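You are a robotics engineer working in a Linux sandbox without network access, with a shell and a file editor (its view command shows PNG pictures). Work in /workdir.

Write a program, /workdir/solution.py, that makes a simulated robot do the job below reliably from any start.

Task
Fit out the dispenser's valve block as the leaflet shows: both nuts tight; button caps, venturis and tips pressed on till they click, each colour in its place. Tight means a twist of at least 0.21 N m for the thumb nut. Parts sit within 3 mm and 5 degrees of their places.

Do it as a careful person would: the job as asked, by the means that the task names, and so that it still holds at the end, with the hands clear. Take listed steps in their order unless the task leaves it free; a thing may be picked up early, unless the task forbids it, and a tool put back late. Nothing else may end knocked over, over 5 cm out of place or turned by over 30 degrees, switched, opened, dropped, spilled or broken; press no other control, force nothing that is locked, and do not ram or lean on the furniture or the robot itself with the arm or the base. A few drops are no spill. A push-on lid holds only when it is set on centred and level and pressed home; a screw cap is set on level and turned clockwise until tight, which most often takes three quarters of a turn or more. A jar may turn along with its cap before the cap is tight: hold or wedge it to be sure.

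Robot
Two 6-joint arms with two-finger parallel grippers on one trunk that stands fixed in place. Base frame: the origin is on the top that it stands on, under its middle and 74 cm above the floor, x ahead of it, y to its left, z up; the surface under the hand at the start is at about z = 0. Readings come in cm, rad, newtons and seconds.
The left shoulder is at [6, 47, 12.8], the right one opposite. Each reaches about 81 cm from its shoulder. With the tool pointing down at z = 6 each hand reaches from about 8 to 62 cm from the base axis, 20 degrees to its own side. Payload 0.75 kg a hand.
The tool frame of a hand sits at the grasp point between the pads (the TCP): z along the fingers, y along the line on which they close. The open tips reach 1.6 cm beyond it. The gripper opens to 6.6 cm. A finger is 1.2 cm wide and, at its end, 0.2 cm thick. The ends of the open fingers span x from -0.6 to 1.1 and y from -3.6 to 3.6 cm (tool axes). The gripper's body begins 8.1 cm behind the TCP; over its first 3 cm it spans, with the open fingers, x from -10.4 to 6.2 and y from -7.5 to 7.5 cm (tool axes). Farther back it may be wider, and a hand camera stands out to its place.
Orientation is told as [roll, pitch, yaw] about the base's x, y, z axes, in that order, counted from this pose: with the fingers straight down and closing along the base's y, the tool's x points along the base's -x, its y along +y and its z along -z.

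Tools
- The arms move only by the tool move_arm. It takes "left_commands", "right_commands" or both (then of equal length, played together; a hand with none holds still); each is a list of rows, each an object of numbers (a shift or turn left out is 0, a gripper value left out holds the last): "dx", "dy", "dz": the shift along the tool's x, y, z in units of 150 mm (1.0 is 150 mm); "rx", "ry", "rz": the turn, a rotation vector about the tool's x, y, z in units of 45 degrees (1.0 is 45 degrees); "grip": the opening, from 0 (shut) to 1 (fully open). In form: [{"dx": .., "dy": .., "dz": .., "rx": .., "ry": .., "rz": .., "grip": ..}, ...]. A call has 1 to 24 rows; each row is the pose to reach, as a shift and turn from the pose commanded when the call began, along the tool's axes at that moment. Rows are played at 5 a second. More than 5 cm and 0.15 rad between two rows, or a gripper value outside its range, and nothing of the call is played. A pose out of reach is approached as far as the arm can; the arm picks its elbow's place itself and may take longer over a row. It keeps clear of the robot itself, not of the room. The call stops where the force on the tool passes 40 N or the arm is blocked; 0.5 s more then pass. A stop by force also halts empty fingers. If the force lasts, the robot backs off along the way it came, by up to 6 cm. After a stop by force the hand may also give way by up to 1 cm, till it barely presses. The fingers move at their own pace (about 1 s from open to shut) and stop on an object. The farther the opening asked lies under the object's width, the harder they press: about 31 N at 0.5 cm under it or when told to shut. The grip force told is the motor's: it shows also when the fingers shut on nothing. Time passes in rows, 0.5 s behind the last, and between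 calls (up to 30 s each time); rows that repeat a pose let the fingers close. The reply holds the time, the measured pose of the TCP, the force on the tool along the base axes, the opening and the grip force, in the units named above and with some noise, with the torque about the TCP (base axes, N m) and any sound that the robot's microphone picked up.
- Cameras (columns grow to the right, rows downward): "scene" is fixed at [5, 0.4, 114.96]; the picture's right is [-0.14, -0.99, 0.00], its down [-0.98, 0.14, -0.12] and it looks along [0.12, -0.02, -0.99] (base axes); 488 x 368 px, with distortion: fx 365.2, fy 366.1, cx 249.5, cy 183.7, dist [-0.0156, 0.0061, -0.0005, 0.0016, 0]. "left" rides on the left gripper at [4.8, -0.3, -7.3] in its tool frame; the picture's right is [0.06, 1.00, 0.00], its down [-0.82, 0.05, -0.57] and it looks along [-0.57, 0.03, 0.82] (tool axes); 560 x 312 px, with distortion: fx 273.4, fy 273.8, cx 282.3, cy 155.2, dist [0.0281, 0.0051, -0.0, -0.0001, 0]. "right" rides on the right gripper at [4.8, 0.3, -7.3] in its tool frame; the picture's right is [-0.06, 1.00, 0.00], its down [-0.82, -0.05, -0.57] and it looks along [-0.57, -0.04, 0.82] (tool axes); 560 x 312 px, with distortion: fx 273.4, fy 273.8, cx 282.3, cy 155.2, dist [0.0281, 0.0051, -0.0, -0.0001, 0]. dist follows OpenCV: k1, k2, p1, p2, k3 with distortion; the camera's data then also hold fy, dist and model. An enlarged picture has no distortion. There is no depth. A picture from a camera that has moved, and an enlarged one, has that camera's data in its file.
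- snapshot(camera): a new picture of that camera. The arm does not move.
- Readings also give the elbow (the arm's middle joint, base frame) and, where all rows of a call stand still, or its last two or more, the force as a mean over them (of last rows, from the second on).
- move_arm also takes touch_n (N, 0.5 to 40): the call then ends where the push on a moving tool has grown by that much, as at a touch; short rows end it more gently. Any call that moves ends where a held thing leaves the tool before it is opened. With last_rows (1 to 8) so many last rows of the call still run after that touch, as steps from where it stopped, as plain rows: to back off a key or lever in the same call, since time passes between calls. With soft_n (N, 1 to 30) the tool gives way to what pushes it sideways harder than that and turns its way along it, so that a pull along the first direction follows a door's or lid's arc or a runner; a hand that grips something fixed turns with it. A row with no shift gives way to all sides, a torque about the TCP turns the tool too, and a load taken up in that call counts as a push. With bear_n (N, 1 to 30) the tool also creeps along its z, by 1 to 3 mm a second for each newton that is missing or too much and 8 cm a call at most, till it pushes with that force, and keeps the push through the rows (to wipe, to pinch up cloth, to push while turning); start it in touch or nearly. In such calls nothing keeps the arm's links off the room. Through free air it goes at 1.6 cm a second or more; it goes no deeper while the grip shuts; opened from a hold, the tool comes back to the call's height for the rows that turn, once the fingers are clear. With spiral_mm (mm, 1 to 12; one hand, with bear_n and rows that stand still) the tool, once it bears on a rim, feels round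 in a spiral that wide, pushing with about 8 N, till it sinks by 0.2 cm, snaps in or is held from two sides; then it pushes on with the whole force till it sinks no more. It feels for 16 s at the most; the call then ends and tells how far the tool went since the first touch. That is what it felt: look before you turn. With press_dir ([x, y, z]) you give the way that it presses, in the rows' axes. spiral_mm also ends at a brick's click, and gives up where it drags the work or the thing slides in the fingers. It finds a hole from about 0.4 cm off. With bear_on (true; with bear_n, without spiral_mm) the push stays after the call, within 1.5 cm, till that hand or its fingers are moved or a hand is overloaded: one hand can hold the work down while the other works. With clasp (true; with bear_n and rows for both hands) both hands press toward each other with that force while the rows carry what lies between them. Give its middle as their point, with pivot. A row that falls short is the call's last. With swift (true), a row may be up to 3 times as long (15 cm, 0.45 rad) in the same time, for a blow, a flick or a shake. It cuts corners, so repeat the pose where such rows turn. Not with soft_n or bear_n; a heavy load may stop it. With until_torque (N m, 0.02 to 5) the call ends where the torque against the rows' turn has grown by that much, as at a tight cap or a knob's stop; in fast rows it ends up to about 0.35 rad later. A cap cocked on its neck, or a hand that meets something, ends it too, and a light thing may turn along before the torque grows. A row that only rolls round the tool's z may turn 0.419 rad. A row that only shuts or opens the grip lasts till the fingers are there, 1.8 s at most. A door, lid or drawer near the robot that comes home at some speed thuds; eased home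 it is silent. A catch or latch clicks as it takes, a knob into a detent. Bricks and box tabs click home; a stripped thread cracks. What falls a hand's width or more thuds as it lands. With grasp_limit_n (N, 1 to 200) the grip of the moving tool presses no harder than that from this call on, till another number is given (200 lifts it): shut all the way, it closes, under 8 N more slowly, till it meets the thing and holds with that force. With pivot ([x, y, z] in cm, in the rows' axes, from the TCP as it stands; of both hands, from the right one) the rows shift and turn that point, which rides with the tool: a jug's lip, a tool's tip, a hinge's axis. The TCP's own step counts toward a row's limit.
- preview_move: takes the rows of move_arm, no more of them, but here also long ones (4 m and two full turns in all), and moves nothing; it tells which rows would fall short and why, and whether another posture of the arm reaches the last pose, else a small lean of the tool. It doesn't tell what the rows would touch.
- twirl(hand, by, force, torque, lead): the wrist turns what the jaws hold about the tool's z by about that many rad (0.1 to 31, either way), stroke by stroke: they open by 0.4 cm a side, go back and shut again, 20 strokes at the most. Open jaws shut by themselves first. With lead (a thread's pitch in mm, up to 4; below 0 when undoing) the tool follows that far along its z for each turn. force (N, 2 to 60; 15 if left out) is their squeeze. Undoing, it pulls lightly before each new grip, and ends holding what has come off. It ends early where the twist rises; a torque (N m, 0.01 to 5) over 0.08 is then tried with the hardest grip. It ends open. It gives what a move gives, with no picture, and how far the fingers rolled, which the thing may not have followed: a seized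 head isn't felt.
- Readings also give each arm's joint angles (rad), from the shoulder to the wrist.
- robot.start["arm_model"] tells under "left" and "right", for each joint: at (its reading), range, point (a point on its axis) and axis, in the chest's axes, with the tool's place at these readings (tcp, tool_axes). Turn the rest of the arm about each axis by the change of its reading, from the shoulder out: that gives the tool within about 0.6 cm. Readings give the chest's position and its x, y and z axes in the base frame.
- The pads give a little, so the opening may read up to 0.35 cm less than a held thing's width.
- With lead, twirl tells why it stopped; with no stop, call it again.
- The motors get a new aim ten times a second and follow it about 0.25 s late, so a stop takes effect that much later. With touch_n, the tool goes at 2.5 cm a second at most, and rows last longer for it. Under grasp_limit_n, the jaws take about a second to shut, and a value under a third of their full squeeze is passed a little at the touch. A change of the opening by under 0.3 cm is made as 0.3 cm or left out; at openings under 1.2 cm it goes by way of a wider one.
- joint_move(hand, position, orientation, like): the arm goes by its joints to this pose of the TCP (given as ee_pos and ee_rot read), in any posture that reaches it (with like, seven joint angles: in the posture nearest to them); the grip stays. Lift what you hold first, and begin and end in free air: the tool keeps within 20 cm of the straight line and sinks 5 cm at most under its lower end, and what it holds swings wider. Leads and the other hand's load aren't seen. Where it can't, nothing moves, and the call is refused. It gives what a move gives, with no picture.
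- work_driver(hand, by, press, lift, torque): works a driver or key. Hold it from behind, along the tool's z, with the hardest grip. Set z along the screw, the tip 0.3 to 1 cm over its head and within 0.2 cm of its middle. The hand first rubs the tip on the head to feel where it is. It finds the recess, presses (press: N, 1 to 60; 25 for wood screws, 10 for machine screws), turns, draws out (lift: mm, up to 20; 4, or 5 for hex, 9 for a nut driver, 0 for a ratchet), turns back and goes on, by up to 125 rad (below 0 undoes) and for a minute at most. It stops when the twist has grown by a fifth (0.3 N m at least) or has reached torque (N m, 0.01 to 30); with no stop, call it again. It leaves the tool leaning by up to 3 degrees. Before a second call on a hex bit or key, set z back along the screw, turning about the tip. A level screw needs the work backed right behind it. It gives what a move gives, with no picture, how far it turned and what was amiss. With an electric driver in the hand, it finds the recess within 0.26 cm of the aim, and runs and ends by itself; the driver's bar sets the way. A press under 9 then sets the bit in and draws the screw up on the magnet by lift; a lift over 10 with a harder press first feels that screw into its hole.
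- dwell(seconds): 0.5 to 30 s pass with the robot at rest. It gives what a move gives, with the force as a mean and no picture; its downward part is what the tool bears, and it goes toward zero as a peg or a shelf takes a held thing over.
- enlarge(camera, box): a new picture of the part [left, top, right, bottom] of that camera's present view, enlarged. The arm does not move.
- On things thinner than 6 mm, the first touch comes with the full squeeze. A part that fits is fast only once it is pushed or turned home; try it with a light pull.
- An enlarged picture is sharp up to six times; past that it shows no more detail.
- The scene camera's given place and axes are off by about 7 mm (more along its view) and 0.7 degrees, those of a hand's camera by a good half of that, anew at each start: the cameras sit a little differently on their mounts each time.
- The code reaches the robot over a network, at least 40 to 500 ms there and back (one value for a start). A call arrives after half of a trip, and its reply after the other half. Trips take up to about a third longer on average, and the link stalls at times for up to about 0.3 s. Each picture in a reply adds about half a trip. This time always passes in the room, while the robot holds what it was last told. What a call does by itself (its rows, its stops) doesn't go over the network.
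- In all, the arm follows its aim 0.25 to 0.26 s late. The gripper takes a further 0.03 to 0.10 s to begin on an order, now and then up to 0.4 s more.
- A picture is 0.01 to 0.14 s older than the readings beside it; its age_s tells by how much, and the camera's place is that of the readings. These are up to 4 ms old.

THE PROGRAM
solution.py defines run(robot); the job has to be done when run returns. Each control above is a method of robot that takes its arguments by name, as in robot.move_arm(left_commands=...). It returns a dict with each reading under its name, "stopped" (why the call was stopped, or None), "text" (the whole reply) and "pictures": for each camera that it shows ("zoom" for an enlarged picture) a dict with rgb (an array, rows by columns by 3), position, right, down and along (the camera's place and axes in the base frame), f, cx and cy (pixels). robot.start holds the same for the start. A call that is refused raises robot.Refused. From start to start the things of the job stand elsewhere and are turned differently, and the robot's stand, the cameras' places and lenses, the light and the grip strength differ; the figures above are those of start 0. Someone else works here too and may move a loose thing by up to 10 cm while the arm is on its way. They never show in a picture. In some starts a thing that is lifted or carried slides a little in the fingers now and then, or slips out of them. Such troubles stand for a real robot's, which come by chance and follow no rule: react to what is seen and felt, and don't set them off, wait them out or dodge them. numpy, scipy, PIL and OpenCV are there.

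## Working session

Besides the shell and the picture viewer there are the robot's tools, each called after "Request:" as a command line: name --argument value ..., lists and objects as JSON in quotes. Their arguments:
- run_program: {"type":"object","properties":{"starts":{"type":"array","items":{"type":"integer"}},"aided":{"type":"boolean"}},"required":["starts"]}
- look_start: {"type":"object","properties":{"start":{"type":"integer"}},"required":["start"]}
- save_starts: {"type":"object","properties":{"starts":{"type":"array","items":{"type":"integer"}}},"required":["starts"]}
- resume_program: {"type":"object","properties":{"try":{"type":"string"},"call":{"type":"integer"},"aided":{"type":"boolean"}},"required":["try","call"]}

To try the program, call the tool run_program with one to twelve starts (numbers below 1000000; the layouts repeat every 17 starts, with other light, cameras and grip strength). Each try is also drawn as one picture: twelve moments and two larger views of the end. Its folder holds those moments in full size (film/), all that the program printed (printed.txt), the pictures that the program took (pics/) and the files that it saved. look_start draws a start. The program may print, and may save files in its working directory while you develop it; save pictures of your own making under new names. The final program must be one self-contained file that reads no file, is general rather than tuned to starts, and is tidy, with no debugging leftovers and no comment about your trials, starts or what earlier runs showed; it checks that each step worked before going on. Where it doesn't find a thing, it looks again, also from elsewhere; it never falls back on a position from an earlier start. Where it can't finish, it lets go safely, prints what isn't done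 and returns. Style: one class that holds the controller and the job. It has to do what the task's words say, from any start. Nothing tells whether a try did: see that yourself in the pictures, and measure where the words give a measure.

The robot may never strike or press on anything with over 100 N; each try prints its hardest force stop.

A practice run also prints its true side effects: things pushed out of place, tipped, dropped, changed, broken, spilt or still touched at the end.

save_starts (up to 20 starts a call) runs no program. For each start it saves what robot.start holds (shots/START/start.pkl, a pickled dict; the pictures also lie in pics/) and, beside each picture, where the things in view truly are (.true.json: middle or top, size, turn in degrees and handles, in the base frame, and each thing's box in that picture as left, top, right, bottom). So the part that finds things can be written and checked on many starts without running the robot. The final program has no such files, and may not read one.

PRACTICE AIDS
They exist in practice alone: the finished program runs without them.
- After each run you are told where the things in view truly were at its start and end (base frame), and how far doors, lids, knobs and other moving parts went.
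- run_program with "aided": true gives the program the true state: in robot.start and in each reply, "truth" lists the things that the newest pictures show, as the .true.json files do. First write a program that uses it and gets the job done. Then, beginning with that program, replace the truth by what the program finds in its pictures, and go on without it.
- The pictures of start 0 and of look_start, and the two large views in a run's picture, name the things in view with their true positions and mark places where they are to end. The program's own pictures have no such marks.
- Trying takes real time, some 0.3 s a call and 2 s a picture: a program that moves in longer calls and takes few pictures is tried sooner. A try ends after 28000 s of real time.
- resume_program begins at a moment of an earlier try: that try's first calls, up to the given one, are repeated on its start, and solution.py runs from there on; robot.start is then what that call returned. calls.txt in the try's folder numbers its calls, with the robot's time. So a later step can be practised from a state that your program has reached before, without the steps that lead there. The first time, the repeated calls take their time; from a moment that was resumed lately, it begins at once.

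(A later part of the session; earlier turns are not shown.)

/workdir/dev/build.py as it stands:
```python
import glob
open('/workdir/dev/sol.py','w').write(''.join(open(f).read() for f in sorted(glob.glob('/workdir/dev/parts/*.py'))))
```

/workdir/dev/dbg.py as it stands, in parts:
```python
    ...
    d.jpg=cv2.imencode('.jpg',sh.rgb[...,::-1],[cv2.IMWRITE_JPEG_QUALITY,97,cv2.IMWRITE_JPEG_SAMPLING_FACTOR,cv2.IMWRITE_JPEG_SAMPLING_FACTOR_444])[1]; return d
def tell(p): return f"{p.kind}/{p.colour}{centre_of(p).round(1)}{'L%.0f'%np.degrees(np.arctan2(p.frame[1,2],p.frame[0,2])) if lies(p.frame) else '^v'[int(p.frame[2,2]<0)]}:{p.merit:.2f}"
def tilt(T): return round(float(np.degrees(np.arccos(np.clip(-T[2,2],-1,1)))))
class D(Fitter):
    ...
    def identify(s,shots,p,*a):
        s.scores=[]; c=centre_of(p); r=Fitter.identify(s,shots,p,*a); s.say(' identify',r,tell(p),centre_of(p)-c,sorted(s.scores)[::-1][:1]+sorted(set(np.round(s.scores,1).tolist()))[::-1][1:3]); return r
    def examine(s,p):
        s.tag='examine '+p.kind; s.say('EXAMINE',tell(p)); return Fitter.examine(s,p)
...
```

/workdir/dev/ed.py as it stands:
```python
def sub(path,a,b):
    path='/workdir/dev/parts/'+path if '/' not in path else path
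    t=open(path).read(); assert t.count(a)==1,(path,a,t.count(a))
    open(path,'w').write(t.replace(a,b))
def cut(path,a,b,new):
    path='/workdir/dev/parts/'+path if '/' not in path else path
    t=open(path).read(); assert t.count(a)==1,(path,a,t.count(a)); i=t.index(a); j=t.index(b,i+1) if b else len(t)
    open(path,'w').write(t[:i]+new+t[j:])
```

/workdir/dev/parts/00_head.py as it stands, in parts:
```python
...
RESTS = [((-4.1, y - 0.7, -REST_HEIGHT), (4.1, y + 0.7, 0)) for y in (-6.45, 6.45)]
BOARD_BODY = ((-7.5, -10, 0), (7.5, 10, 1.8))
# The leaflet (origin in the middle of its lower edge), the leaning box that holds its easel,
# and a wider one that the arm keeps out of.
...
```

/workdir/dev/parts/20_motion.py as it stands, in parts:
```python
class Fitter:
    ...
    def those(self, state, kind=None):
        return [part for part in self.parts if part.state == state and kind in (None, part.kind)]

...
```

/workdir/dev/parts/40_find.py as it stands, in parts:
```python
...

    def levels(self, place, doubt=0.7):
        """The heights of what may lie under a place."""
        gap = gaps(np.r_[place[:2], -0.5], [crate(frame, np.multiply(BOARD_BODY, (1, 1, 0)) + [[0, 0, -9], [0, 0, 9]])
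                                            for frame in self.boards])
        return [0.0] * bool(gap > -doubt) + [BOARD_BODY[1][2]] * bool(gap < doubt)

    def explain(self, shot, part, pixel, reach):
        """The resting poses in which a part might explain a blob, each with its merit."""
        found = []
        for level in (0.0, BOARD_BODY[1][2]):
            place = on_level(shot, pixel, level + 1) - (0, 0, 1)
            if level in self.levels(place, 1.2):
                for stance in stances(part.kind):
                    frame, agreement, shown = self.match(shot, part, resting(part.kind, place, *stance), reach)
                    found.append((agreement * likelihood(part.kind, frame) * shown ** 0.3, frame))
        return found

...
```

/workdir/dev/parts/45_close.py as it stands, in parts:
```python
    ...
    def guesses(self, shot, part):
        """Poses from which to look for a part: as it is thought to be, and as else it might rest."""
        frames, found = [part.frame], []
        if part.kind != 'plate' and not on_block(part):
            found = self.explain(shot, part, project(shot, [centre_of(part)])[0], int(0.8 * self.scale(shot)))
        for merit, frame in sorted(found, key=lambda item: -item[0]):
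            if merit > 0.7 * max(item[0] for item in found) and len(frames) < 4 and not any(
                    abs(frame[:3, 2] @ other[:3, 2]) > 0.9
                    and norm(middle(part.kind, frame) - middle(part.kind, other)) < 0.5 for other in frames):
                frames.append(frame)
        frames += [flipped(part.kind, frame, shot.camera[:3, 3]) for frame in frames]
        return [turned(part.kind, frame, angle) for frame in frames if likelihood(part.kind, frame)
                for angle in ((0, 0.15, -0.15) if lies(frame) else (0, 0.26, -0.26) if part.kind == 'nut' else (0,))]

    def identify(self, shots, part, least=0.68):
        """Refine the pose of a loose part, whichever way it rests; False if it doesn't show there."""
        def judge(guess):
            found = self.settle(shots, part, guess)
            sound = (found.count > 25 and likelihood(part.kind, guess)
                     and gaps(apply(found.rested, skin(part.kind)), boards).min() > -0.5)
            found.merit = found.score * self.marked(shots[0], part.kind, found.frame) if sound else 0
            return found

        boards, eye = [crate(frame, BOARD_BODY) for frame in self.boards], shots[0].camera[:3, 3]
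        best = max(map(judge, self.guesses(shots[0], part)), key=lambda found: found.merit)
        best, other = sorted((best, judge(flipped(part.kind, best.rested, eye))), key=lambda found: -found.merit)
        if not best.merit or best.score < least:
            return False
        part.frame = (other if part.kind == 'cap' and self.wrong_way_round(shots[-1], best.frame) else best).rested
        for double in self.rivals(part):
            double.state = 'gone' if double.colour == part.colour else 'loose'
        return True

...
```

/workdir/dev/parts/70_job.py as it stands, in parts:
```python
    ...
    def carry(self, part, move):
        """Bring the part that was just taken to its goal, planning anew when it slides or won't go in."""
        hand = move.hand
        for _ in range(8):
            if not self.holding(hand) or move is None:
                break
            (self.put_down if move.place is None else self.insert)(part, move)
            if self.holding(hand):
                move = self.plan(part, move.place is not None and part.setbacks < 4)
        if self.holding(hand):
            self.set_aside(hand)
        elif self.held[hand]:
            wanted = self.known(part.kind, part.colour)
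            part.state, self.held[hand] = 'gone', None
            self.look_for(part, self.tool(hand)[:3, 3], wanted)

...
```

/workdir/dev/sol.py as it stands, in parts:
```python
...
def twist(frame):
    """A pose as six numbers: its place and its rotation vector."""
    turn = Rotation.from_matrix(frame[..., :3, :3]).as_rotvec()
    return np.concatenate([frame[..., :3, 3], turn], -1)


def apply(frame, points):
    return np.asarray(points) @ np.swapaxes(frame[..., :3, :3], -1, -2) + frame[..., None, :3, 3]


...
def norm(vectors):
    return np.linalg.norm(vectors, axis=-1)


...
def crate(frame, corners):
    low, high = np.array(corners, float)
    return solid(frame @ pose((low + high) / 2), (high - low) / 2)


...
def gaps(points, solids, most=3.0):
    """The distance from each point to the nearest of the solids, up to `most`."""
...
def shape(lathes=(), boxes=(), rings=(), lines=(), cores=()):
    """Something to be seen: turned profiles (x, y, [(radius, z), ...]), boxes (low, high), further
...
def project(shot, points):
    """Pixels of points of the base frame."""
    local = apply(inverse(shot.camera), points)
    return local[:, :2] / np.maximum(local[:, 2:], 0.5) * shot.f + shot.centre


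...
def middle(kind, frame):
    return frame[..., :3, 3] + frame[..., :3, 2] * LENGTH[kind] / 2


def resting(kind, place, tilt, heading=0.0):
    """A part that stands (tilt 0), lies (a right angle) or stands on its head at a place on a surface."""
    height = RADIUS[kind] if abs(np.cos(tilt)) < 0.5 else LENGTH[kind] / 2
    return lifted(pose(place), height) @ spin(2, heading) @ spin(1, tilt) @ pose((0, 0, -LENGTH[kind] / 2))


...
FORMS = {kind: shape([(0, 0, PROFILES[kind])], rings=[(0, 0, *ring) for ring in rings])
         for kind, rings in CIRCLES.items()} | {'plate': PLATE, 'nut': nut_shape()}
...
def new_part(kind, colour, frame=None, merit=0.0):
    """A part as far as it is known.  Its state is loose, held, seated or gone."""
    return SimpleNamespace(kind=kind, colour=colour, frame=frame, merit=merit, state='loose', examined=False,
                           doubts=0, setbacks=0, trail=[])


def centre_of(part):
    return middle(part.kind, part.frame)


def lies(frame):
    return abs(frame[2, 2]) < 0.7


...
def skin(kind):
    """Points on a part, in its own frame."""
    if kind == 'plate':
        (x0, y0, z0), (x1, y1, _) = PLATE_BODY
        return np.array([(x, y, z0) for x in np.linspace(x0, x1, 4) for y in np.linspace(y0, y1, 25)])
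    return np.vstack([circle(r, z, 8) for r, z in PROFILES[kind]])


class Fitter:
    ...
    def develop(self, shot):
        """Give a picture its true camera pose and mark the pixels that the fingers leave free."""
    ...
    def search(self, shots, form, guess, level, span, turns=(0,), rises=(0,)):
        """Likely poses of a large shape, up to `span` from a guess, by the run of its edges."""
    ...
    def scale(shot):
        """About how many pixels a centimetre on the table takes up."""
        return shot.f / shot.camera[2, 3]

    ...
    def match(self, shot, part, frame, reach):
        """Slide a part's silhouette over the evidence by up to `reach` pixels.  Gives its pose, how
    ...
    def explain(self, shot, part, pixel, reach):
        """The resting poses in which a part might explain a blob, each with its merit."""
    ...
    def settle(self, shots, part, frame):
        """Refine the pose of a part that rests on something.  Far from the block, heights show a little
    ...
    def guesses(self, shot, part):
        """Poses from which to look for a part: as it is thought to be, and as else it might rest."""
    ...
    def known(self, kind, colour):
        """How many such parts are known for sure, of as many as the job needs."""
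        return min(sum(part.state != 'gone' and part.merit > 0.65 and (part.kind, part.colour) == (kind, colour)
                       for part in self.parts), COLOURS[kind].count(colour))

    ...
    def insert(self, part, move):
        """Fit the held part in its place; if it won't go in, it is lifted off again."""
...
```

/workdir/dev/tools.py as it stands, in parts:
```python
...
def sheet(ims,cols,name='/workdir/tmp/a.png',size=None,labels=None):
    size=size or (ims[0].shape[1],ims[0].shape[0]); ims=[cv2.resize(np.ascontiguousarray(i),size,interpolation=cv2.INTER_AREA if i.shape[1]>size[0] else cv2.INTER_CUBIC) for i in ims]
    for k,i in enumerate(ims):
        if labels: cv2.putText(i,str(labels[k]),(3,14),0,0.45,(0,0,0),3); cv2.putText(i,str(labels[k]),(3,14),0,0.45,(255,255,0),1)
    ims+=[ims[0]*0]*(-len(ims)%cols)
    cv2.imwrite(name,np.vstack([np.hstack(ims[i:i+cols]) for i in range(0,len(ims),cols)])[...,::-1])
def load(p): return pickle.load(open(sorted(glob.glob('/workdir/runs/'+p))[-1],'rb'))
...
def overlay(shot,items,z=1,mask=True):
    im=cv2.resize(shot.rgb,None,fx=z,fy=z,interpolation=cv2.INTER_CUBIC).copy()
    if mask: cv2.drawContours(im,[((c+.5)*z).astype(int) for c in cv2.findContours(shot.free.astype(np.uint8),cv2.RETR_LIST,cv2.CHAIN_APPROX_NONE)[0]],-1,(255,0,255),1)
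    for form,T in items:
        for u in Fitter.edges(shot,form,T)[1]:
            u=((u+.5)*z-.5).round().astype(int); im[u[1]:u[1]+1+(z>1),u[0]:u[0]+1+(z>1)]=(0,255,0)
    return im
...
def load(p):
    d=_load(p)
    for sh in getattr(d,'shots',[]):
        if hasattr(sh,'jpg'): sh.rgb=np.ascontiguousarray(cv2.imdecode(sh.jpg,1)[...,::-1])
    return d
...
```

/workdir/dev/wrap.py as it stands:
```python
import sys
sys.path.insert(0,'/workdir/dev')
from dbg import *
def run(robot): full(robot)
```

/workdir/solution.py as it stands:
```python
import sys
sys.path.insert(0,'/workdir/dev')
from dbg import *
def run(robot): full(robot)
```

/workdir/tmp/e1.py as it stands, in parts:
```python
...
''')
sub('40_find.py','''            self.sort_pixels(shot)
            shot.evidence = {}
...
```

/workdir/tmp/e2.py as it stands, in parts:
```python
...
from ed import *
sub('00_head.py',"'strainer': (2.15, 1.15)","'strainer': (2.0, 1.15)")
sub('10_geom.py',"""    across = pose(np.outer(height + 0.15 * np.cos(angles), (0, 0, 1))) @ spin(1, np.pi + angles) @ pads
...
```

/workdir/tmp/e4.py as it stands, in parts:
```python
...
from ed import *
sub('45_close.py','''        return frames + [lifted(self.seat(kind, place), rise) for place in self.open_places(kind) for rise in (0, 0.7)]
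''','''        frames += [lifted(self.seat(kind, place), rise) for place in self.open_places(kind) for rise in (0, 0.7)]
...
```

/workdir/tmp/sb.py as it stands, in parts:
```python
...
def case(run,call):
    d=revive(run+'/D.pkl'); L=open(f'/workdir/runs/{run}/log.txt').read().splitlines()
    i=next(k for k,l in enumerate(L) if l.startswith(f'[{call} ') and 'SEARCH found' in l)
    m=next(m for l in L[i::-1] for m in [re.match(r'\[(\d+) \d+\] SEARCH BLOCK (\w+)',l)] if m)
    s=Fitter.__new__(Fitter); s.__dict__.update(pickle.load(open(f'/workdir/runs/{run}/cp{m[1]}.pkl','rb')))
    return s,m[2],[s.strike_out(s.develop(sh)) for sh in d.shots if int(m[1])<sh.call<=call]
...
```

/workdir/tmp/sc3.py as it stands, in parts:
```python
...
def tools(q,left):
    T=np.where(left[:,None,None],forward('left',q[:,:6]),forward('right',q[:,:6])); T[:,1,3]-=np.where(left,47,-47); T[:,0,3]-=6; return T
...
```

Request:
save_starts --starts '[108,200,201,202,203,204,205,206,207,208,209,210,211,212,213,214,215,216,217,218]'

```text
shots/108: start.pkl, pics/000_scene.true.json, pics/000_right.true.json, pics/000_left.true.json
shots/200: start.pkl, pics/000_scene.true.json, pics/000_right.true.json, pics/000_left.true.json
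shots/201: start.pkl, pics/000_scene.true.json, pics/000_right.true.json, pics/000_left.true.json
shots/202: start.pkl, pics/000_scene.true.json, pics/000_right.true.json, pics/000_left.true.json
shots/203: start.pkl, pics/000_scene.true.json, pics/000_right.true.json, pics/000_left.true.json
shots/204: start.pkl, pics/000_scene.true.json, pics/000_right.true.json, pics/000_left.true.json
shots/205: start.pkl, pics/000_scene.true.json, pics/000_right.true.json, pics/000_left.true.json
shots/206: start.pkl, pics/000_scene.true.json, pics/000_right.true.json, pics/000_left.true.json
shots/207: start.pkl, pics/000_scene.true.json, pics/000_right.true.json, pics/000_left.true.json
shots/208: start.pkl, pics/000_scene.true.json, pics/000_right.true.json, pics/000_left.true.json
shots/209: start.pkl, pics/000_scene.true.json, pics/000_right.true.json, pics/000_left.true.json
shots/210: start.pkl, pics/000_scene.true.json, pics/000_right.true.json, pics/000_left.true.json
shots/211: start.pkl, pics/000_scene.true.json, pics/000_right.true.json, pics/000_left.true.json
shots/212: start.pkl, pics/000_scene.true.json, pics/000_right.true.json, pics/000_left.true.json
shots/213: start.pkl, pics/000_scene.true.json, pics/000_right.true.json, pics/000_left.true.json
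shots/214: start.pkl, pics/000_scene.true.json, pics/000_right.true.json, pics/000_left.true.json
shots/215: start.pkl, pics/000_scene.true.json, pics/000_right.true.json, pics/000_left.true.json
shots/216: start.pkl, pics/000_scene.true.json, pics/000_right.true.json, pics/000_left.true.json
shots/217: start.pkl, pics/000_scene.true.json, pics/000_right.true.json, pics/000_left.true.json
shots/218: start.pkl, pics/000_scene.true.json, pics/000_right.true.json, pics/000_left.true.json
```

```bash
cd /workdir && cat > tmp/var.py <<'E'
import pickle,glob,numpy as np,sys
np.set_printoptions(precision=2,suppress=True,linewidth=200)
base=pickle.load(open('shots/0/start.pkl','rb'))
for d in sorted(glob.glob('shots/*'),key=lambda d:int(d.split('/')[1])):
    n=int(d.split('/')[1])
    if n<int(sys.argv[1]): continue
    s=pickle.load(open(d+'/start.pkl','rb'))
    P=s['pictures']; m=s['arm_model']['left']
    j=m['joints'] if 'joints' in m else m
    print(n,sorted(set(s)^set(base)),{k:(v['rgb'].shape[:2],round(v['f'])) for k,v in P.items()},np.array(P['scene']['position']).round(0),s['chest position'],s['left_width'])
E
python tmp/var.py 100
```

```text
108 ['head pan, tilt'] {'scene': ((368, 488), 255), 'right': ((312, 560), 273), 'left': ((312, 560), 273)} [-9. -0. 64.] [-0.0, 0.0, 12.8] 6.61
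200 [] {'scene': ((368, 488), 333), 'right': ((312, 560), 273), 'left': ((312, 560), 273)} [ -8.   3. 110.] [0.01, -0.01, 12.8] 6.61
201 [] {'scene': ((368, 488), 362), 'right': ((312, 560), 273), 'left': ((312, 560), 273)} [  5.  -8. 114.] [0.01, 0.01, 12.8] 6.59
202 [] {'scene': ((368, 488), 493), 'right': ((312, 560), 273), 'left': ((312, 560), 273)} [-12.  -4. 153.] [0.01, -0.01, 12.82] 6.59
203 [] {'scene': ((368, 488), 493), 'right': ((312, 560), 273), 'left': ((312, 560), 273)} [-18.   7. 150.] [-0.01, -0.01, 12.79] 6.6
204 [] {'scene': ((368, 488), 493), 'right': ((312, 560), 273), 'left': ((312, 560), 273)} [-64.  68.  83.] [-0.01, -0.0, 12.79] 6.6
205 [] {'scene': ((368, 488), 385), 'right': ((312, 560), 273), 'left': ((312, 560), 273)} [ -7.  21. 116.] [0.0, -0.01, 12.8] 6.6
206 [] {'scene': ((368, 488), 493), 'right': ((312, 560), 273), 'left': ((312, 560), 273)} [ -7. -39. 140.] [0.02, 0.0, 12.81] 6.61
207 [] {'scene': ((368, 488), 493), 'right': ((312, 560), 273), 'left': ((312, 560), 273)} [-16.  12. 147.] [-0.01, 0.01, 12.79] 6.61
208 [] {'scene': ((368, 488), 454), 'right': ((312, 560), 273), 'left': ((312, 560), 273)} [  3.  -4. 120.] [0.01, -0.01, 12.79] 6.6
209 [] {'scene': ((368, 488), 493), 'right': ((312, 560), 273), 'left': ((312, 560), 273)} [-13.  94. 106.] [0.0, 0.01, 12.78] 6.6
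210 [] {'scene': ((368, 488), 401), 'right': ((312, 560), 273), 'left': ((312, 560), 273)} [-12. -64.  90.] [0.0, 0.01, 12.8] 6.6
211 [] {'scene': ((368, 488), 493), 'right': ((312, 560), 273), 'left': ((312, 560), 273)} [-11. -19. 150.] [0.01, 0.0, 12.79] 6.6
212 [] {'scene': ((368, 488), 379), 'right': ((312, 560), 273), 'left': ((312, 560), 273)} [-32.  63.  79.] [0.0, 0.0, 12.81] 6.6
213 [] {'scene': ((368, 488), 422), 'right': ((312, 560), 273), 'left': ((312, 560), 273)} [  5. -21. 117.] [-0.0, -0.0, 12.8] 6.6
214 [] {'scene': ((368, 488), 493), 'right': ((312, 560), 273), 'left': ((312, 560), 273)} [ -37. -100.  148.] [-0.01, 0.01, 12.82] 6.6
215 [] {'scene': ((368, 488), 493), 'right': ((312, 560), 273), 'left': ((312, 560), 273)} [ -5.  24. 143.] [0.02, -0.01, 12.8] 6.61
216 [] {'scene': ((368, 488), 493), 'right': ((312, 560), 273), 'left': ((312, 560), 273)} [-48. -69. 115.] [-0.0, -0.0, 12.81] 6.59
217 [] {'scene': ((368, 488), 365), 'right': ((312, 560), 273), 'left': ((312, 560), 273)} [-14.   1. 114.] [0.01, -0.02, 12.79] 6.59
218 [] {'scene': ((368, 488), 372), 'right': ((312, 560), 273), 'left': ((312, 560), 273)} [  4.  14. 111.] [0.01, -0.02, 12.78] 6.61
```

```bash
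cd /workdir && grep -E "^\[(50[0-9]|51[0-5]|55[0-9]|56[0-9]) " runs/047_start110/log.txt | cut -c1-220; python - <<'E'
import sys,pickle
sys.path.insert(0,'dev')
from dbg import *
d=pickle.load(open('runs/047_start110/D.pkl','rb'))
print([twist(b) for b in d.boards])
print([(i,s.call,s.tag) for i,s in enumerate(d.shots) if 505<=s.call<=566])
E
```

```text
[500 1026]  in hand [0.85] [-0.02  0.06 -0.01] [-0.04  0.36 -0.03] w 2.47
[500 1026]  block 0.75 187 [0.04 0.05 0.03] [ 0.06 -0.01 -0.04]
[502 1030]  nudge 0.11->0.02 in 1
[504 1030]  in hand [0.84] [0. 0. 0.] [-0.04  0.31 -0.03] w 2.47
[504 1030]  block 0.75 173 [0.03 0.04 0.03] [ 0.06 -0.01  0.02]
[506 1034]  push 6 [-0.03  0.03  0.08] [0.2, -0.4, 8.0] 2.47
[507 1036] TEXT move_arm None heard: snap
[507 1036]  push 10 [-0.01  0.01 -0.01] [-0.8, -0.3, 10.4] 2.47
[507 1036] enter True -0.01
[510 1040]  let go [-0.8, -0.3, 10.4] [ 21.41 -16.18   7.98] [-0.01 -0.25 57.  ]
[512 1040]  block 0.74 225 [-0.    0.04  0.01] [ 0.09 -0.01  0.01]
[512 1040]  on seat 0.81 165 0.04
[512 1040] EXAMINE cap/blue[ 31.6 -43.8   3.1]L-150:0.69
[515 1046] revise - [] + []
[515 1046]  identify True cap/blue[ 33.9 -42.9   0.9]^:0.69 [ 2.53  1.22 -2.22] [0.69, 0.6, 0.5]
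[515 1046] PLAN cap/blue[ 33.9 -42.9   0.9]^:0.75 NONE 0.6s
[515 1046] SHIFT tip/pink[ 39.2 -39.8   0.8]L-120:0.86
[515 1046] EXAMINE tip/pink[ 39.2 -39.8   0.8]L-120:0.86
[553 1118]  let go [3.4, -0.1, 7.0] [ 41.94 -35.9    0.25] [ 0.19 -0.43 57.  ]
[555 1118] put loose True [0.97] [-0.11  0.09  0.  ]
[555 1118] PLAN cap/blue[ 33.9 -42.9   0.9]^:0.75 NONE 0.6s
[559 1142] NOTE SHOVE cap/blue[ 33.9 -42.9   0.9]^:0.75 True [-5.37 -1.91  0.  ]
[559 1142] EXAMINE cap/blue[ 28.5 -44.8   0.9]^:0.75
[562 1145] revise - ['cap/blue[ 28.5 -44.8   0.9]^:0.75'] + ['cap/blue[ 31.8 -43.9   2.7]^:0.75']
[562 1145]  identify False cap/blue[ 28.5 -44.8   0.9]^:0.75 [0. 0. 0.] [0.26, 0.2, 0.1]
[562 1145]  identify True cap/blue[ 31.8 -43.9   2.7]^:0.75 [-0.02  0.    0.  ] [0.82, 0.6, 0.5]
[562 1145] LOOK FOR cap/blue[ 28.5 -44.8   0.9]^:0.75 [ 28.49 -44.77   0.88] 1
[562 1145] LOOK end True
[562 1145] EXAMINE cap/blue[ 31.8 -43.9   2.7]^:0.75
[565 1152] revise - [] + []
[565 1152]  identify True cap/blue[ 31.7 -43.9   2.7]^:0.75 [0.15 0.3  0.  ] [0.92, 0.7, 0.5]
[565 1152] PLAN cap/blue[ 31.7 -43.9   2.7]^:0.75 right 0.4 15 open 3.9 way 0 turn 0 put 15 [21.29  3.56  7.97] [0. 0. 1.] 0 0.1s
[array([26.74, 26.19,  0.04, -0.  ,  0.  ,  0.  ]), array([ 26.41, -40.02,   0.07,  -0.  ,  -0.  ,   0.  ])]
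[(160, 511, 'carry cap'), (161, 512, 'carry cap'), (162, 514, 'examine cap'), (163, 515, 'examine cap'), (164, 517, 'examine tip'), (165, 518, 'examine tip'), (166, 520, 'take tip'), (167, 521, 'take tip'), (168, 527, 'carry tip'), (169, 528, 'carry tip'), (170, 533, 'carry tip'), (171, 534, 'carry tip'), (172, 536, 'examine tip'), (173, 537, 'examine tip'), (174, 540, 'take tip'), (175, 541, 'take tip'), (176, 548, 'carry tip'), (177, 549, 'carry tip'), (178, 554, 'carry tip'), (179, 555, 'carry tip'), (180, 561, 'examine cap'), (181, 562, 'examine cap'), (182, 564, 'examine cap'), (183, 565, 'examine cap')]
```

```bash
cd /workdir && python - <<'E'
import sys; sys.path.insert(0,'dev')
from ed import *
sub('00_head.py','''BOARD_BODY = ((-7.5, -10, 0), (7.5, 10, 1.8))
''','''BOARD_BODY = ((-7.5, -10, 0), (7.5, 10, 1.8))
''')
sub('40_find.py','''        gap = gaps(np.r_[place[:2], -0.5], [crate(frame, np.multiply(BOARD_BODY, (1, 1, 0)) + [[0, 0, -9], [0, 0, 9]])
                                            for frame in self.boards])
''','''        gap = gaps(np.r_[place[:2], -4.0], self.sunk_boards())
''')
sub('40_find.py','''    def levels(self, place, doubt=0.7):''','''    def sunk_boards(self):
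        """The boards as if they went on down through the table, to tell how far a point lies inside them."""
        return [crate(frame, np.subtract(BOARD_BODY, ((0, 0, 9), (0, 0, 0)))) for frame in self.boards]

    def levels(self, place):''')
sub('40_find.py','''bool(gap > -doubt) + [BOARD_BODY[1][2]] * bool(gap < doubt)''','''bool(gap > -1.2) + [BOARD_BODY[1][2]] * bool(gap < 1.2)''')
sub('40_find.py','self.levels(place, 1.2)','self.levels(place)')
sub('45_close.py','boards, eye = [crate(frame, BOARD_BODY) for frame in self.boards], shots[0].camera[:3, 3]','boards, eye = self.sunk_boards(), shots[0].camera[:3, 3]')
E
grep -n "levels(" dev/parts/*; python dev/build.py; cat dev/tools.py | head -30; ls runs/047_start110/*.pkl | tr '\n' ' '
```

```text
dev/parts/40_find.py:116:    def levels(self, place):
dev/parts/40_find.py:126:            if level in self.levels(place):
import sys,pickle,glob,time,json
sys.path.insert(0,'/workdir/dev')
from sol import *
np.set_printoptions(linewidth=200,suppress=True,precision=3)
def sheet(ims,cols,name='/workdir/tmp/a.png',size=None,labels=None):
    size=size or (ims[0].shape[1],ims[0].shape[0]); ims=[cv2.resize(np.ascontiguousarray(i),size,interpolation=cv2.INTER_AREA if i.shape[1]>size[0] else cv2.INTER_CUBIC) for i in ims]
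    for k,i in enumerate(ims):
        if labels: cv2.putText(i,str(labels[k]),(3,14),0,0.45,(0,0,0),3); cv2.putText(i,str(labels[k]),(3,14),0,0.45,(255,255,0),1)
    ims+=[ims[0]*0]*(-len(ims)%cols)
    cv2.imwrite(name,np.vstack([np.hstack(ims[i:i+cols]) for i in range(0,len(ims),cols)])[...,::-1])
def load(p): return pickle.load(open(sorted(glob.glob('/workdir/runs/'+p))[-1],'rb'))
def bare(offset=None,mount=None):
    s=Fitter.__new__(Fitter); s.offset=offset or {h:np.zeros(6) for h in SIDE}; s.mount=mount; s.sightings=[]; s.parts=[]; s.fixtures=[]; return s
def overlay(shot,items,z=1,mask=True):
    im=cv2.resize(shot.rgb,None,fx=z,fy=z,interpolation=cv2.INTER_CUBIC).copy()
    if mask: cv2.drawContours(im,[((c+.5)*z).astype(int) for c in cv2.findContours(shot.free.astype(np.uint8),cv2.RETR_LIST,cv2.CHAIN_APPROX_NONE)[0]],-1,(255,0,255),1)
    for form,T in items:
        for u in Fitter.edges(shot,form,T)[1]:
            u=((u+.5)*z-.5).round().astype(int); im[u[1]:u[1]+1+(z>1),u[0]:u[0]+1+(z>1)]=(0,255,0)
    return im
def revive(p):
    d=load(p); s=Fitter.__new__(Fitter); s.__dict__.update(vars(d)); return s
def mosaic(s,shots,level=0,corner=(-10,-75),size=(475,750),cell=0.2):
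    best=np.zeros(size[::-1]); out=np.zeros(size[::-1]+(3,),np.uint8); X,Y=np.meshgrid(np.arange(size[0])*cell+corner[0],np.arange(size[1])*cell+corner[1])
    for sh in shots:
        s.develop(sh); e=sh.camera[:3,3]; w=(s.from_above(sh,sh.free,corner,size,cell,level)>0.99)*e[2]/np.sqrt((X-e[0])**2+(Y-e[1])**2+e[2]**2)
        m=w>best; best[m]=w[m]; out[m]=s.from_above(sh,sh.rgb,corner,size,cell,level)[m]
    return np.ascontiguousarray(out.transpose(1,0,2)[::-1,::-1])
def crop(sh,u,r): return cv2.getRectSubPix(sh.rgb,(2*r,2*r),tuple(map(float,u)))
def closeups(sts=(0,2,3,6,7,11,15)):
runs/047_start110/D.pkl runs/047_start110/cp135.pkl runs/047_start110/cp139.pkl runs/047_start110/cp162.pkl runs/047_start110/cp182.pkl runs/047_start110/cp214.pkl runs/047_start110/cp247.pkl runs/047_start110/cp271.pkl runs/047_start110/cp339.pkl runs/047_start110/cp430.pkl runs/047_start110/cp463.pkl runs/047_start110/cp488.pkl runs/047_start110/cp512.pkl runs/047_start110/cp515.pkl runs/047_start110/cp534.pkl runs/047_start110/cp559.pkl runs/047_start110/cp562.pkl runs/047_start110/cp585.pkl runs/047_start110/cp650.pkl runs/047_start110/cp712.pkl runs/047_start110/cp761.pkl runs/047_start110/cp807.pkl runs/047_start110/cp854.pkl runs/047_start110/cp914.pkl 
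```

```bash
cd /workdir && cat > tmp/id1.py <<'E'
import sys,pickle
sys.path.insert(0,'dev')
from dbg import *
import tools
d=pickle.load(open('runs/047_start110/D.pkl','rb'))
s=D(SimpleNamespace(start={}),'runs/047_start110/cp512.pkl'); s.out=sys.stdout
def wake(sh):
    sh=copy.copy(sh); sh.rgb=cv2.imdecode(sh.jpg,1)[...,::-1].copy(); return s.develop(sh)
shots=[wake(d.shots[k]) for k in (162,163)]
p=[p for p in s.those('loose','cap') if p.colour=='blue'][0]
print(tell(p))
for g in s.guesses(shots[0],p):
    f=s.settle(shots,p,g); print(tell(new_part('cap','',g)),tell(new_part('cap','',f.rested)),round(f.score,2),f.count,gaps(apply(f.rested,skin('cap')),s.sunk_boards()).min().round(2))
print(sorted([(round(m,2),tell(new_part('cap','',f))) for m,f in s.explain(shots[0],p,project(shots[0],[centre_of(p)])[0],int(0.8*s.scale(shots[0])))],reverse=True)[:8])
s.identify(shots,p)
T=resting('cap',(31.7,-43.9,1.8),0); f=s.settle(shots,p,T); print('true',f.score,tell(new_part('cap','',f.rested)))
tools.sheet([tools.overlay(sh,[(FORMS['cap'],f.frame)],1) for sh in shots],2)
E
python tmp/id1.py
```

```text
cap/blue[ 31.6 -43.8   3.1]L-150:0.69
cap/[ 31.6 -43.8   3.1]L-150:0.00 cap/[ 31.7 -43.8   3.1]L-152:0.00 0.63 145 -0.08
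cap/[ 31.6 -43.8   3.1]L-141:0.00 cap/[ 31.4 -44.1   3.1]L-143:0.00 0.59 165 -0.08
cap/[ 31.6 -43.8   3.1]L-159:0.00 cap/[ 31.6 -43.8   3.1]L-160:0.00 0.65 148 -0.08
cap/[ 31.9 -43.7   2.7]^:0.00 cap/[ 31.9 -43.7   2.7]^:0.00 0.88 162 -0.08
cap/[ 33.6 -42.8   0.9]^:0.00 cap/[ 33.9 -42.9   0.9]^:0.00 0.66 38 -1.36
cap/[ 31.5 -44.    3.1]L-75:0.00 cap/[ 31.5 -44.2   3.1]L-78:0.00 0.37 160 -0.08
cap/[ 31.5 -44.    3.1]L-66:0.00 cap/[ 31.4 -44.    3.1]L-71:0.00 0.4 160 -0.08
cap/[ 31.5 -44.    3.1]L-84:0.00 cap/[ 31.7 -44.    3.1]L-86:0.00 0.43 148 -0.08
cap/[ 31.6 -43.8   3.1]L30:0.00 cap/[ 31.8 -43.8   3.1]L37:0.00 0.62 177 -0.08
cap/[ 31.6 -43.8   3.1]L39:0.00 cap/[ 31.8 -43.8   3.1]L37:0.00 0.64 180 -0.08
cap/[ 31.6 -43.8   3.1]L21:0.00 cap/[ 31.8 -43.7   3.1]L20:0.00 0.65 174 -0.08
cap/[ 31.9 -43.7   2.7]v:0.00 cap/[ 31.8 -43.8   2.7]v:0.00 0.67 169 -0.08
cap/[ 33.6 -42.8   0.9]v:0.00 cap/[ 33.7 -42.8   0.9]v:0.00 0.68 42 -1.52
cap/[ 31.5 -44.    3.1]L105:0.00 cap/[ 31.5 -44.3   3.1]L111:0.00 0.47 183 -0.08
cap/[ 31.5 -44.    3.1]L114:0.00 cap/[ 31.3 -43.9   3.1]L111:0.00 0.41 194 -0.08
cap/[ 31.5 -44.    3.1]L96:0.00 cap/[ 31.4 -44.1   3.1]L97:0.00 0.42 198 -0.08
[(np.float64(0.87), 'cap/[ 31.9 -43.7   2.7]^:0.00'), (np.float64(0.85), 'cap/[ 31.8 -43.8   2.7]v:0.00'), (np.float64(0.84), 'cap/[ 33.6 -42.8   0.9]^:0.00'), (np.float64(0.84), 'cap/[ 31.5 -44.    3.1]L-75:0.00'), (np.float64(0.83), 'cap/[ 31.5 -44.    3.1]L105:0.00'), (np.float64(0.83), 'cap/[ 31.5 -43.9   3.1]L90:0.00'), (np.float64(0.83), 'cap/[ 31.4 -43.9   3.1]L135:0.00'), (np.float64(0.82), 'cap/[ 33.4 -42.9   0.9]v:0.00')]
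[512 1040]  identify True cap/blue[ 31.9 -43.7   2.7]^:0.69 [ 0.266  0.018 -0.425] [0.88, 0.7, 0.6]
true 0.8780222447750009 cap/[ 31.9 -43.7   2.7]^:0.00
```

View /workdir/tmp/a.png

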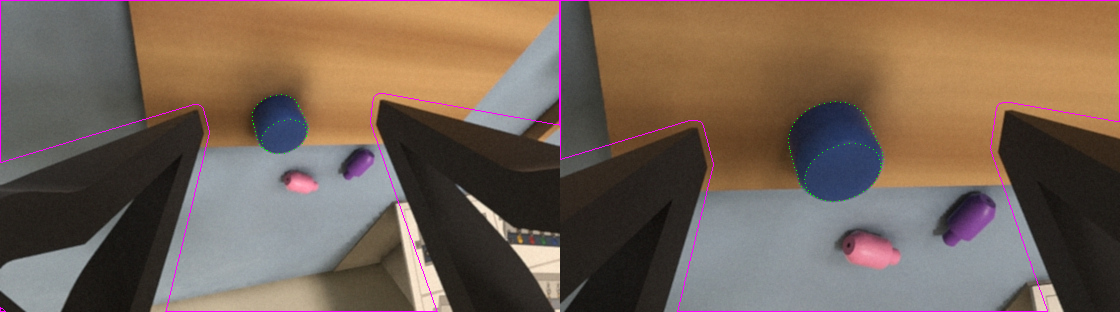

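```bash
cd /workdir && python - <<'E'
import sys; sys.path.insert(0,'dev')
from ed import *
sub('45_close.py','''            if merit > 0.7 * max(item[0] for item in found) and len(frames) < 4 and not any(
                    abs(frame[:3, 2] @ other[:3, 2]) > 0.9
                    and norm(middle(part.kind, frame) - middle(part.kind, other)) < 0.5 for other in frames):
''','''            alike = [other for other in frames if lies(other) == lies(frame)]
            if merit > 0.7 * max(item[0] for item in found) and len(alike) < 4 and not any(
                    abs(frame[:3, 2] @ other[:3, 2]) > 0.9
                    and norm(middle(part.kind, frame) - middle(part.kind, other)) < 0.5 for other in alike):
''')
E
python dev/build.py; cat > tmp/reg.py <<'E'
"""python tmp/reg.py RUNGLOB : replay the close looks of runs, against the log and the truth"""
import sys,pickle,glob,re,io,os
sys.path.insert(0,'/workdir/dev')
from dbg import *
cv2.setNumThreads(1)
os.chdir('/workdir/tmp')
n=bad=0
for run in sorted(sum([glob.glob('/workdir/runs/'+g) for g in sys.argv[1:]],[])):
    d=pickle.load(open(run+'/D.pkl','rb')); L=open(run+'/log.txt').read().splitlines()
    for i,l in enumerate(L):
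        m=re.match(r'\[(\d+) \d+\] EXAMINE (.*)',l)
        if not m or not os.path.exists(f'{run}/cp{m[1]}.pkl'): continue
        s=D(SimpleNamespace(start={}),f'{run}/cp{m[1]}.pkl'); s.out=io.StringIO()
        P=[p for p in s.those('loose') if tell(p)==m[2]]
        S=[sh for sh in d.shots if sh.call>int(m[1])][:2]
        if not P or P[0].kind=='plate' or not all(sh.tag.startswith('examine') for sh in S) or S[0].call>int(m[1])+6: continue
        p=P[0]
        def wake(sh):
            sh=copy.copy(sh); sh.rgb=cv2.imdecode(sh.jpg,1)[...,::-1].copy(); return s.develop(sh)
        s.viewpoint=lambda p:(S[0].hand,np.eye(4)); s.make_way=s.look_for=lambda *a:0; s.travel=lambda *a:True; s.close_ups=lambda *a:[wake(x) for x in S]
        c=centre_of(p); s.examine(p); n+=1
        old=[x for x in L[i+1:i+8] if x.startswith(f'[{S[1].call} ') and 'identify' in x and f' {p.kind}/' in x][:1]
        new=[x for x in s.out.getvalue().splitlines() if 'identify' in x and f' {p.kind}/' in x][:1]
        def gist(x):
            if not x: return None
            g=re.search(r'identify (\w+) \S+?\[([^\]]*)\](L-?\d+|\^|v)',x[0]); return g[1],np.array(g[2].split(),float),g[3]
        a,b=gist(old),gist(new)
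        same=(a is None)==(b is None) and (a is None or a[0]==b[0] and norm(a[1]-b[1])<0.4 and a[2][0]==b[2][0] and (a[2][0]!='L' or abs((int(a[2][1:])-int(b[2][1:])+180)%360-180)<8))
        if not same:
            bad+=1; T=[(t['centre'],t['yaw'],t['tilt']) for t in S[0].truth or [] if p.kind in t['name'] and norm(np.array(t['centre'])[:2]-c[:2])<4]
            print(run[-12:],m[1],m[2],'\n   old',old and re.sub(r'\s+',' ',old[0]),'\n   new',new and re.sub(r'\s+',' ',new[0]),'\n   true',T,flush=True)
print('looks',n,'differ',bad)
E
export OMP_NUM_THREADS=1 OPENBLAS_NUM_THREADS=1; (python tmp/reg.py '047_start10*' > tmp/o1.txt 2>&1 & python tmp/reg.py '047_start11*' > tmp/o2.txt 2>&1; wait); cat tmp/o1.txt tmp/o2.txt | cut -c1-200
```

```text
047_start106 921 tip/teal[ 45.  -34.6   2.6]L-60:0.87 
   old [926 1649] identify False tip/teal[ 46.2 -34.1 0.8]L-60:0.87 [0. 0. 0.] [0.95, 0.7, 0.6] 
   new [921 1638] identify True tip/teal[ 46.2 -33.8 0.8]L-60:0.87 [0.03 0.26 0. ] [0.96, 0.7, 0.6] 
   true [([46.7, -34.1, 0.8], 80.0, 90)]
looks 118 differ 1
047_start110 512 cap/blue[ 31.6 -43.8   3.1]L-150:0.69 
   old [515 1046] identify True cap/blue[ 33.9 -42.9 0.9]^:0.69 [ 2.53 1.22 -2.22] [0.69, 0.6, 0.5] 
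   new [512 1040] identify True cap/blue[ 31.9 -43.7 2.7]^:0.69 [ 0.53 0.34 -0.43] [0.88, 0.7, 0.6] 
   true [([30.8, -44.2, 2.7], -23.0, 0)]
looks 117 differ 1
```

```bash
cd /workdir && python - <<'E'
import sys; sys.path.insert(0,'dev')
from ed import *
sub('70_job.py','''            wanted = self.known(part.kind, part.colour)
''','''            print(f'A {part.kind} has left the fingers: looking for it.')
            wanted = self.known(part.kind, part.colour)
''')
E
python dev/build.py; cp dev/wrap.py solution.py
```

```text
(no output)
```

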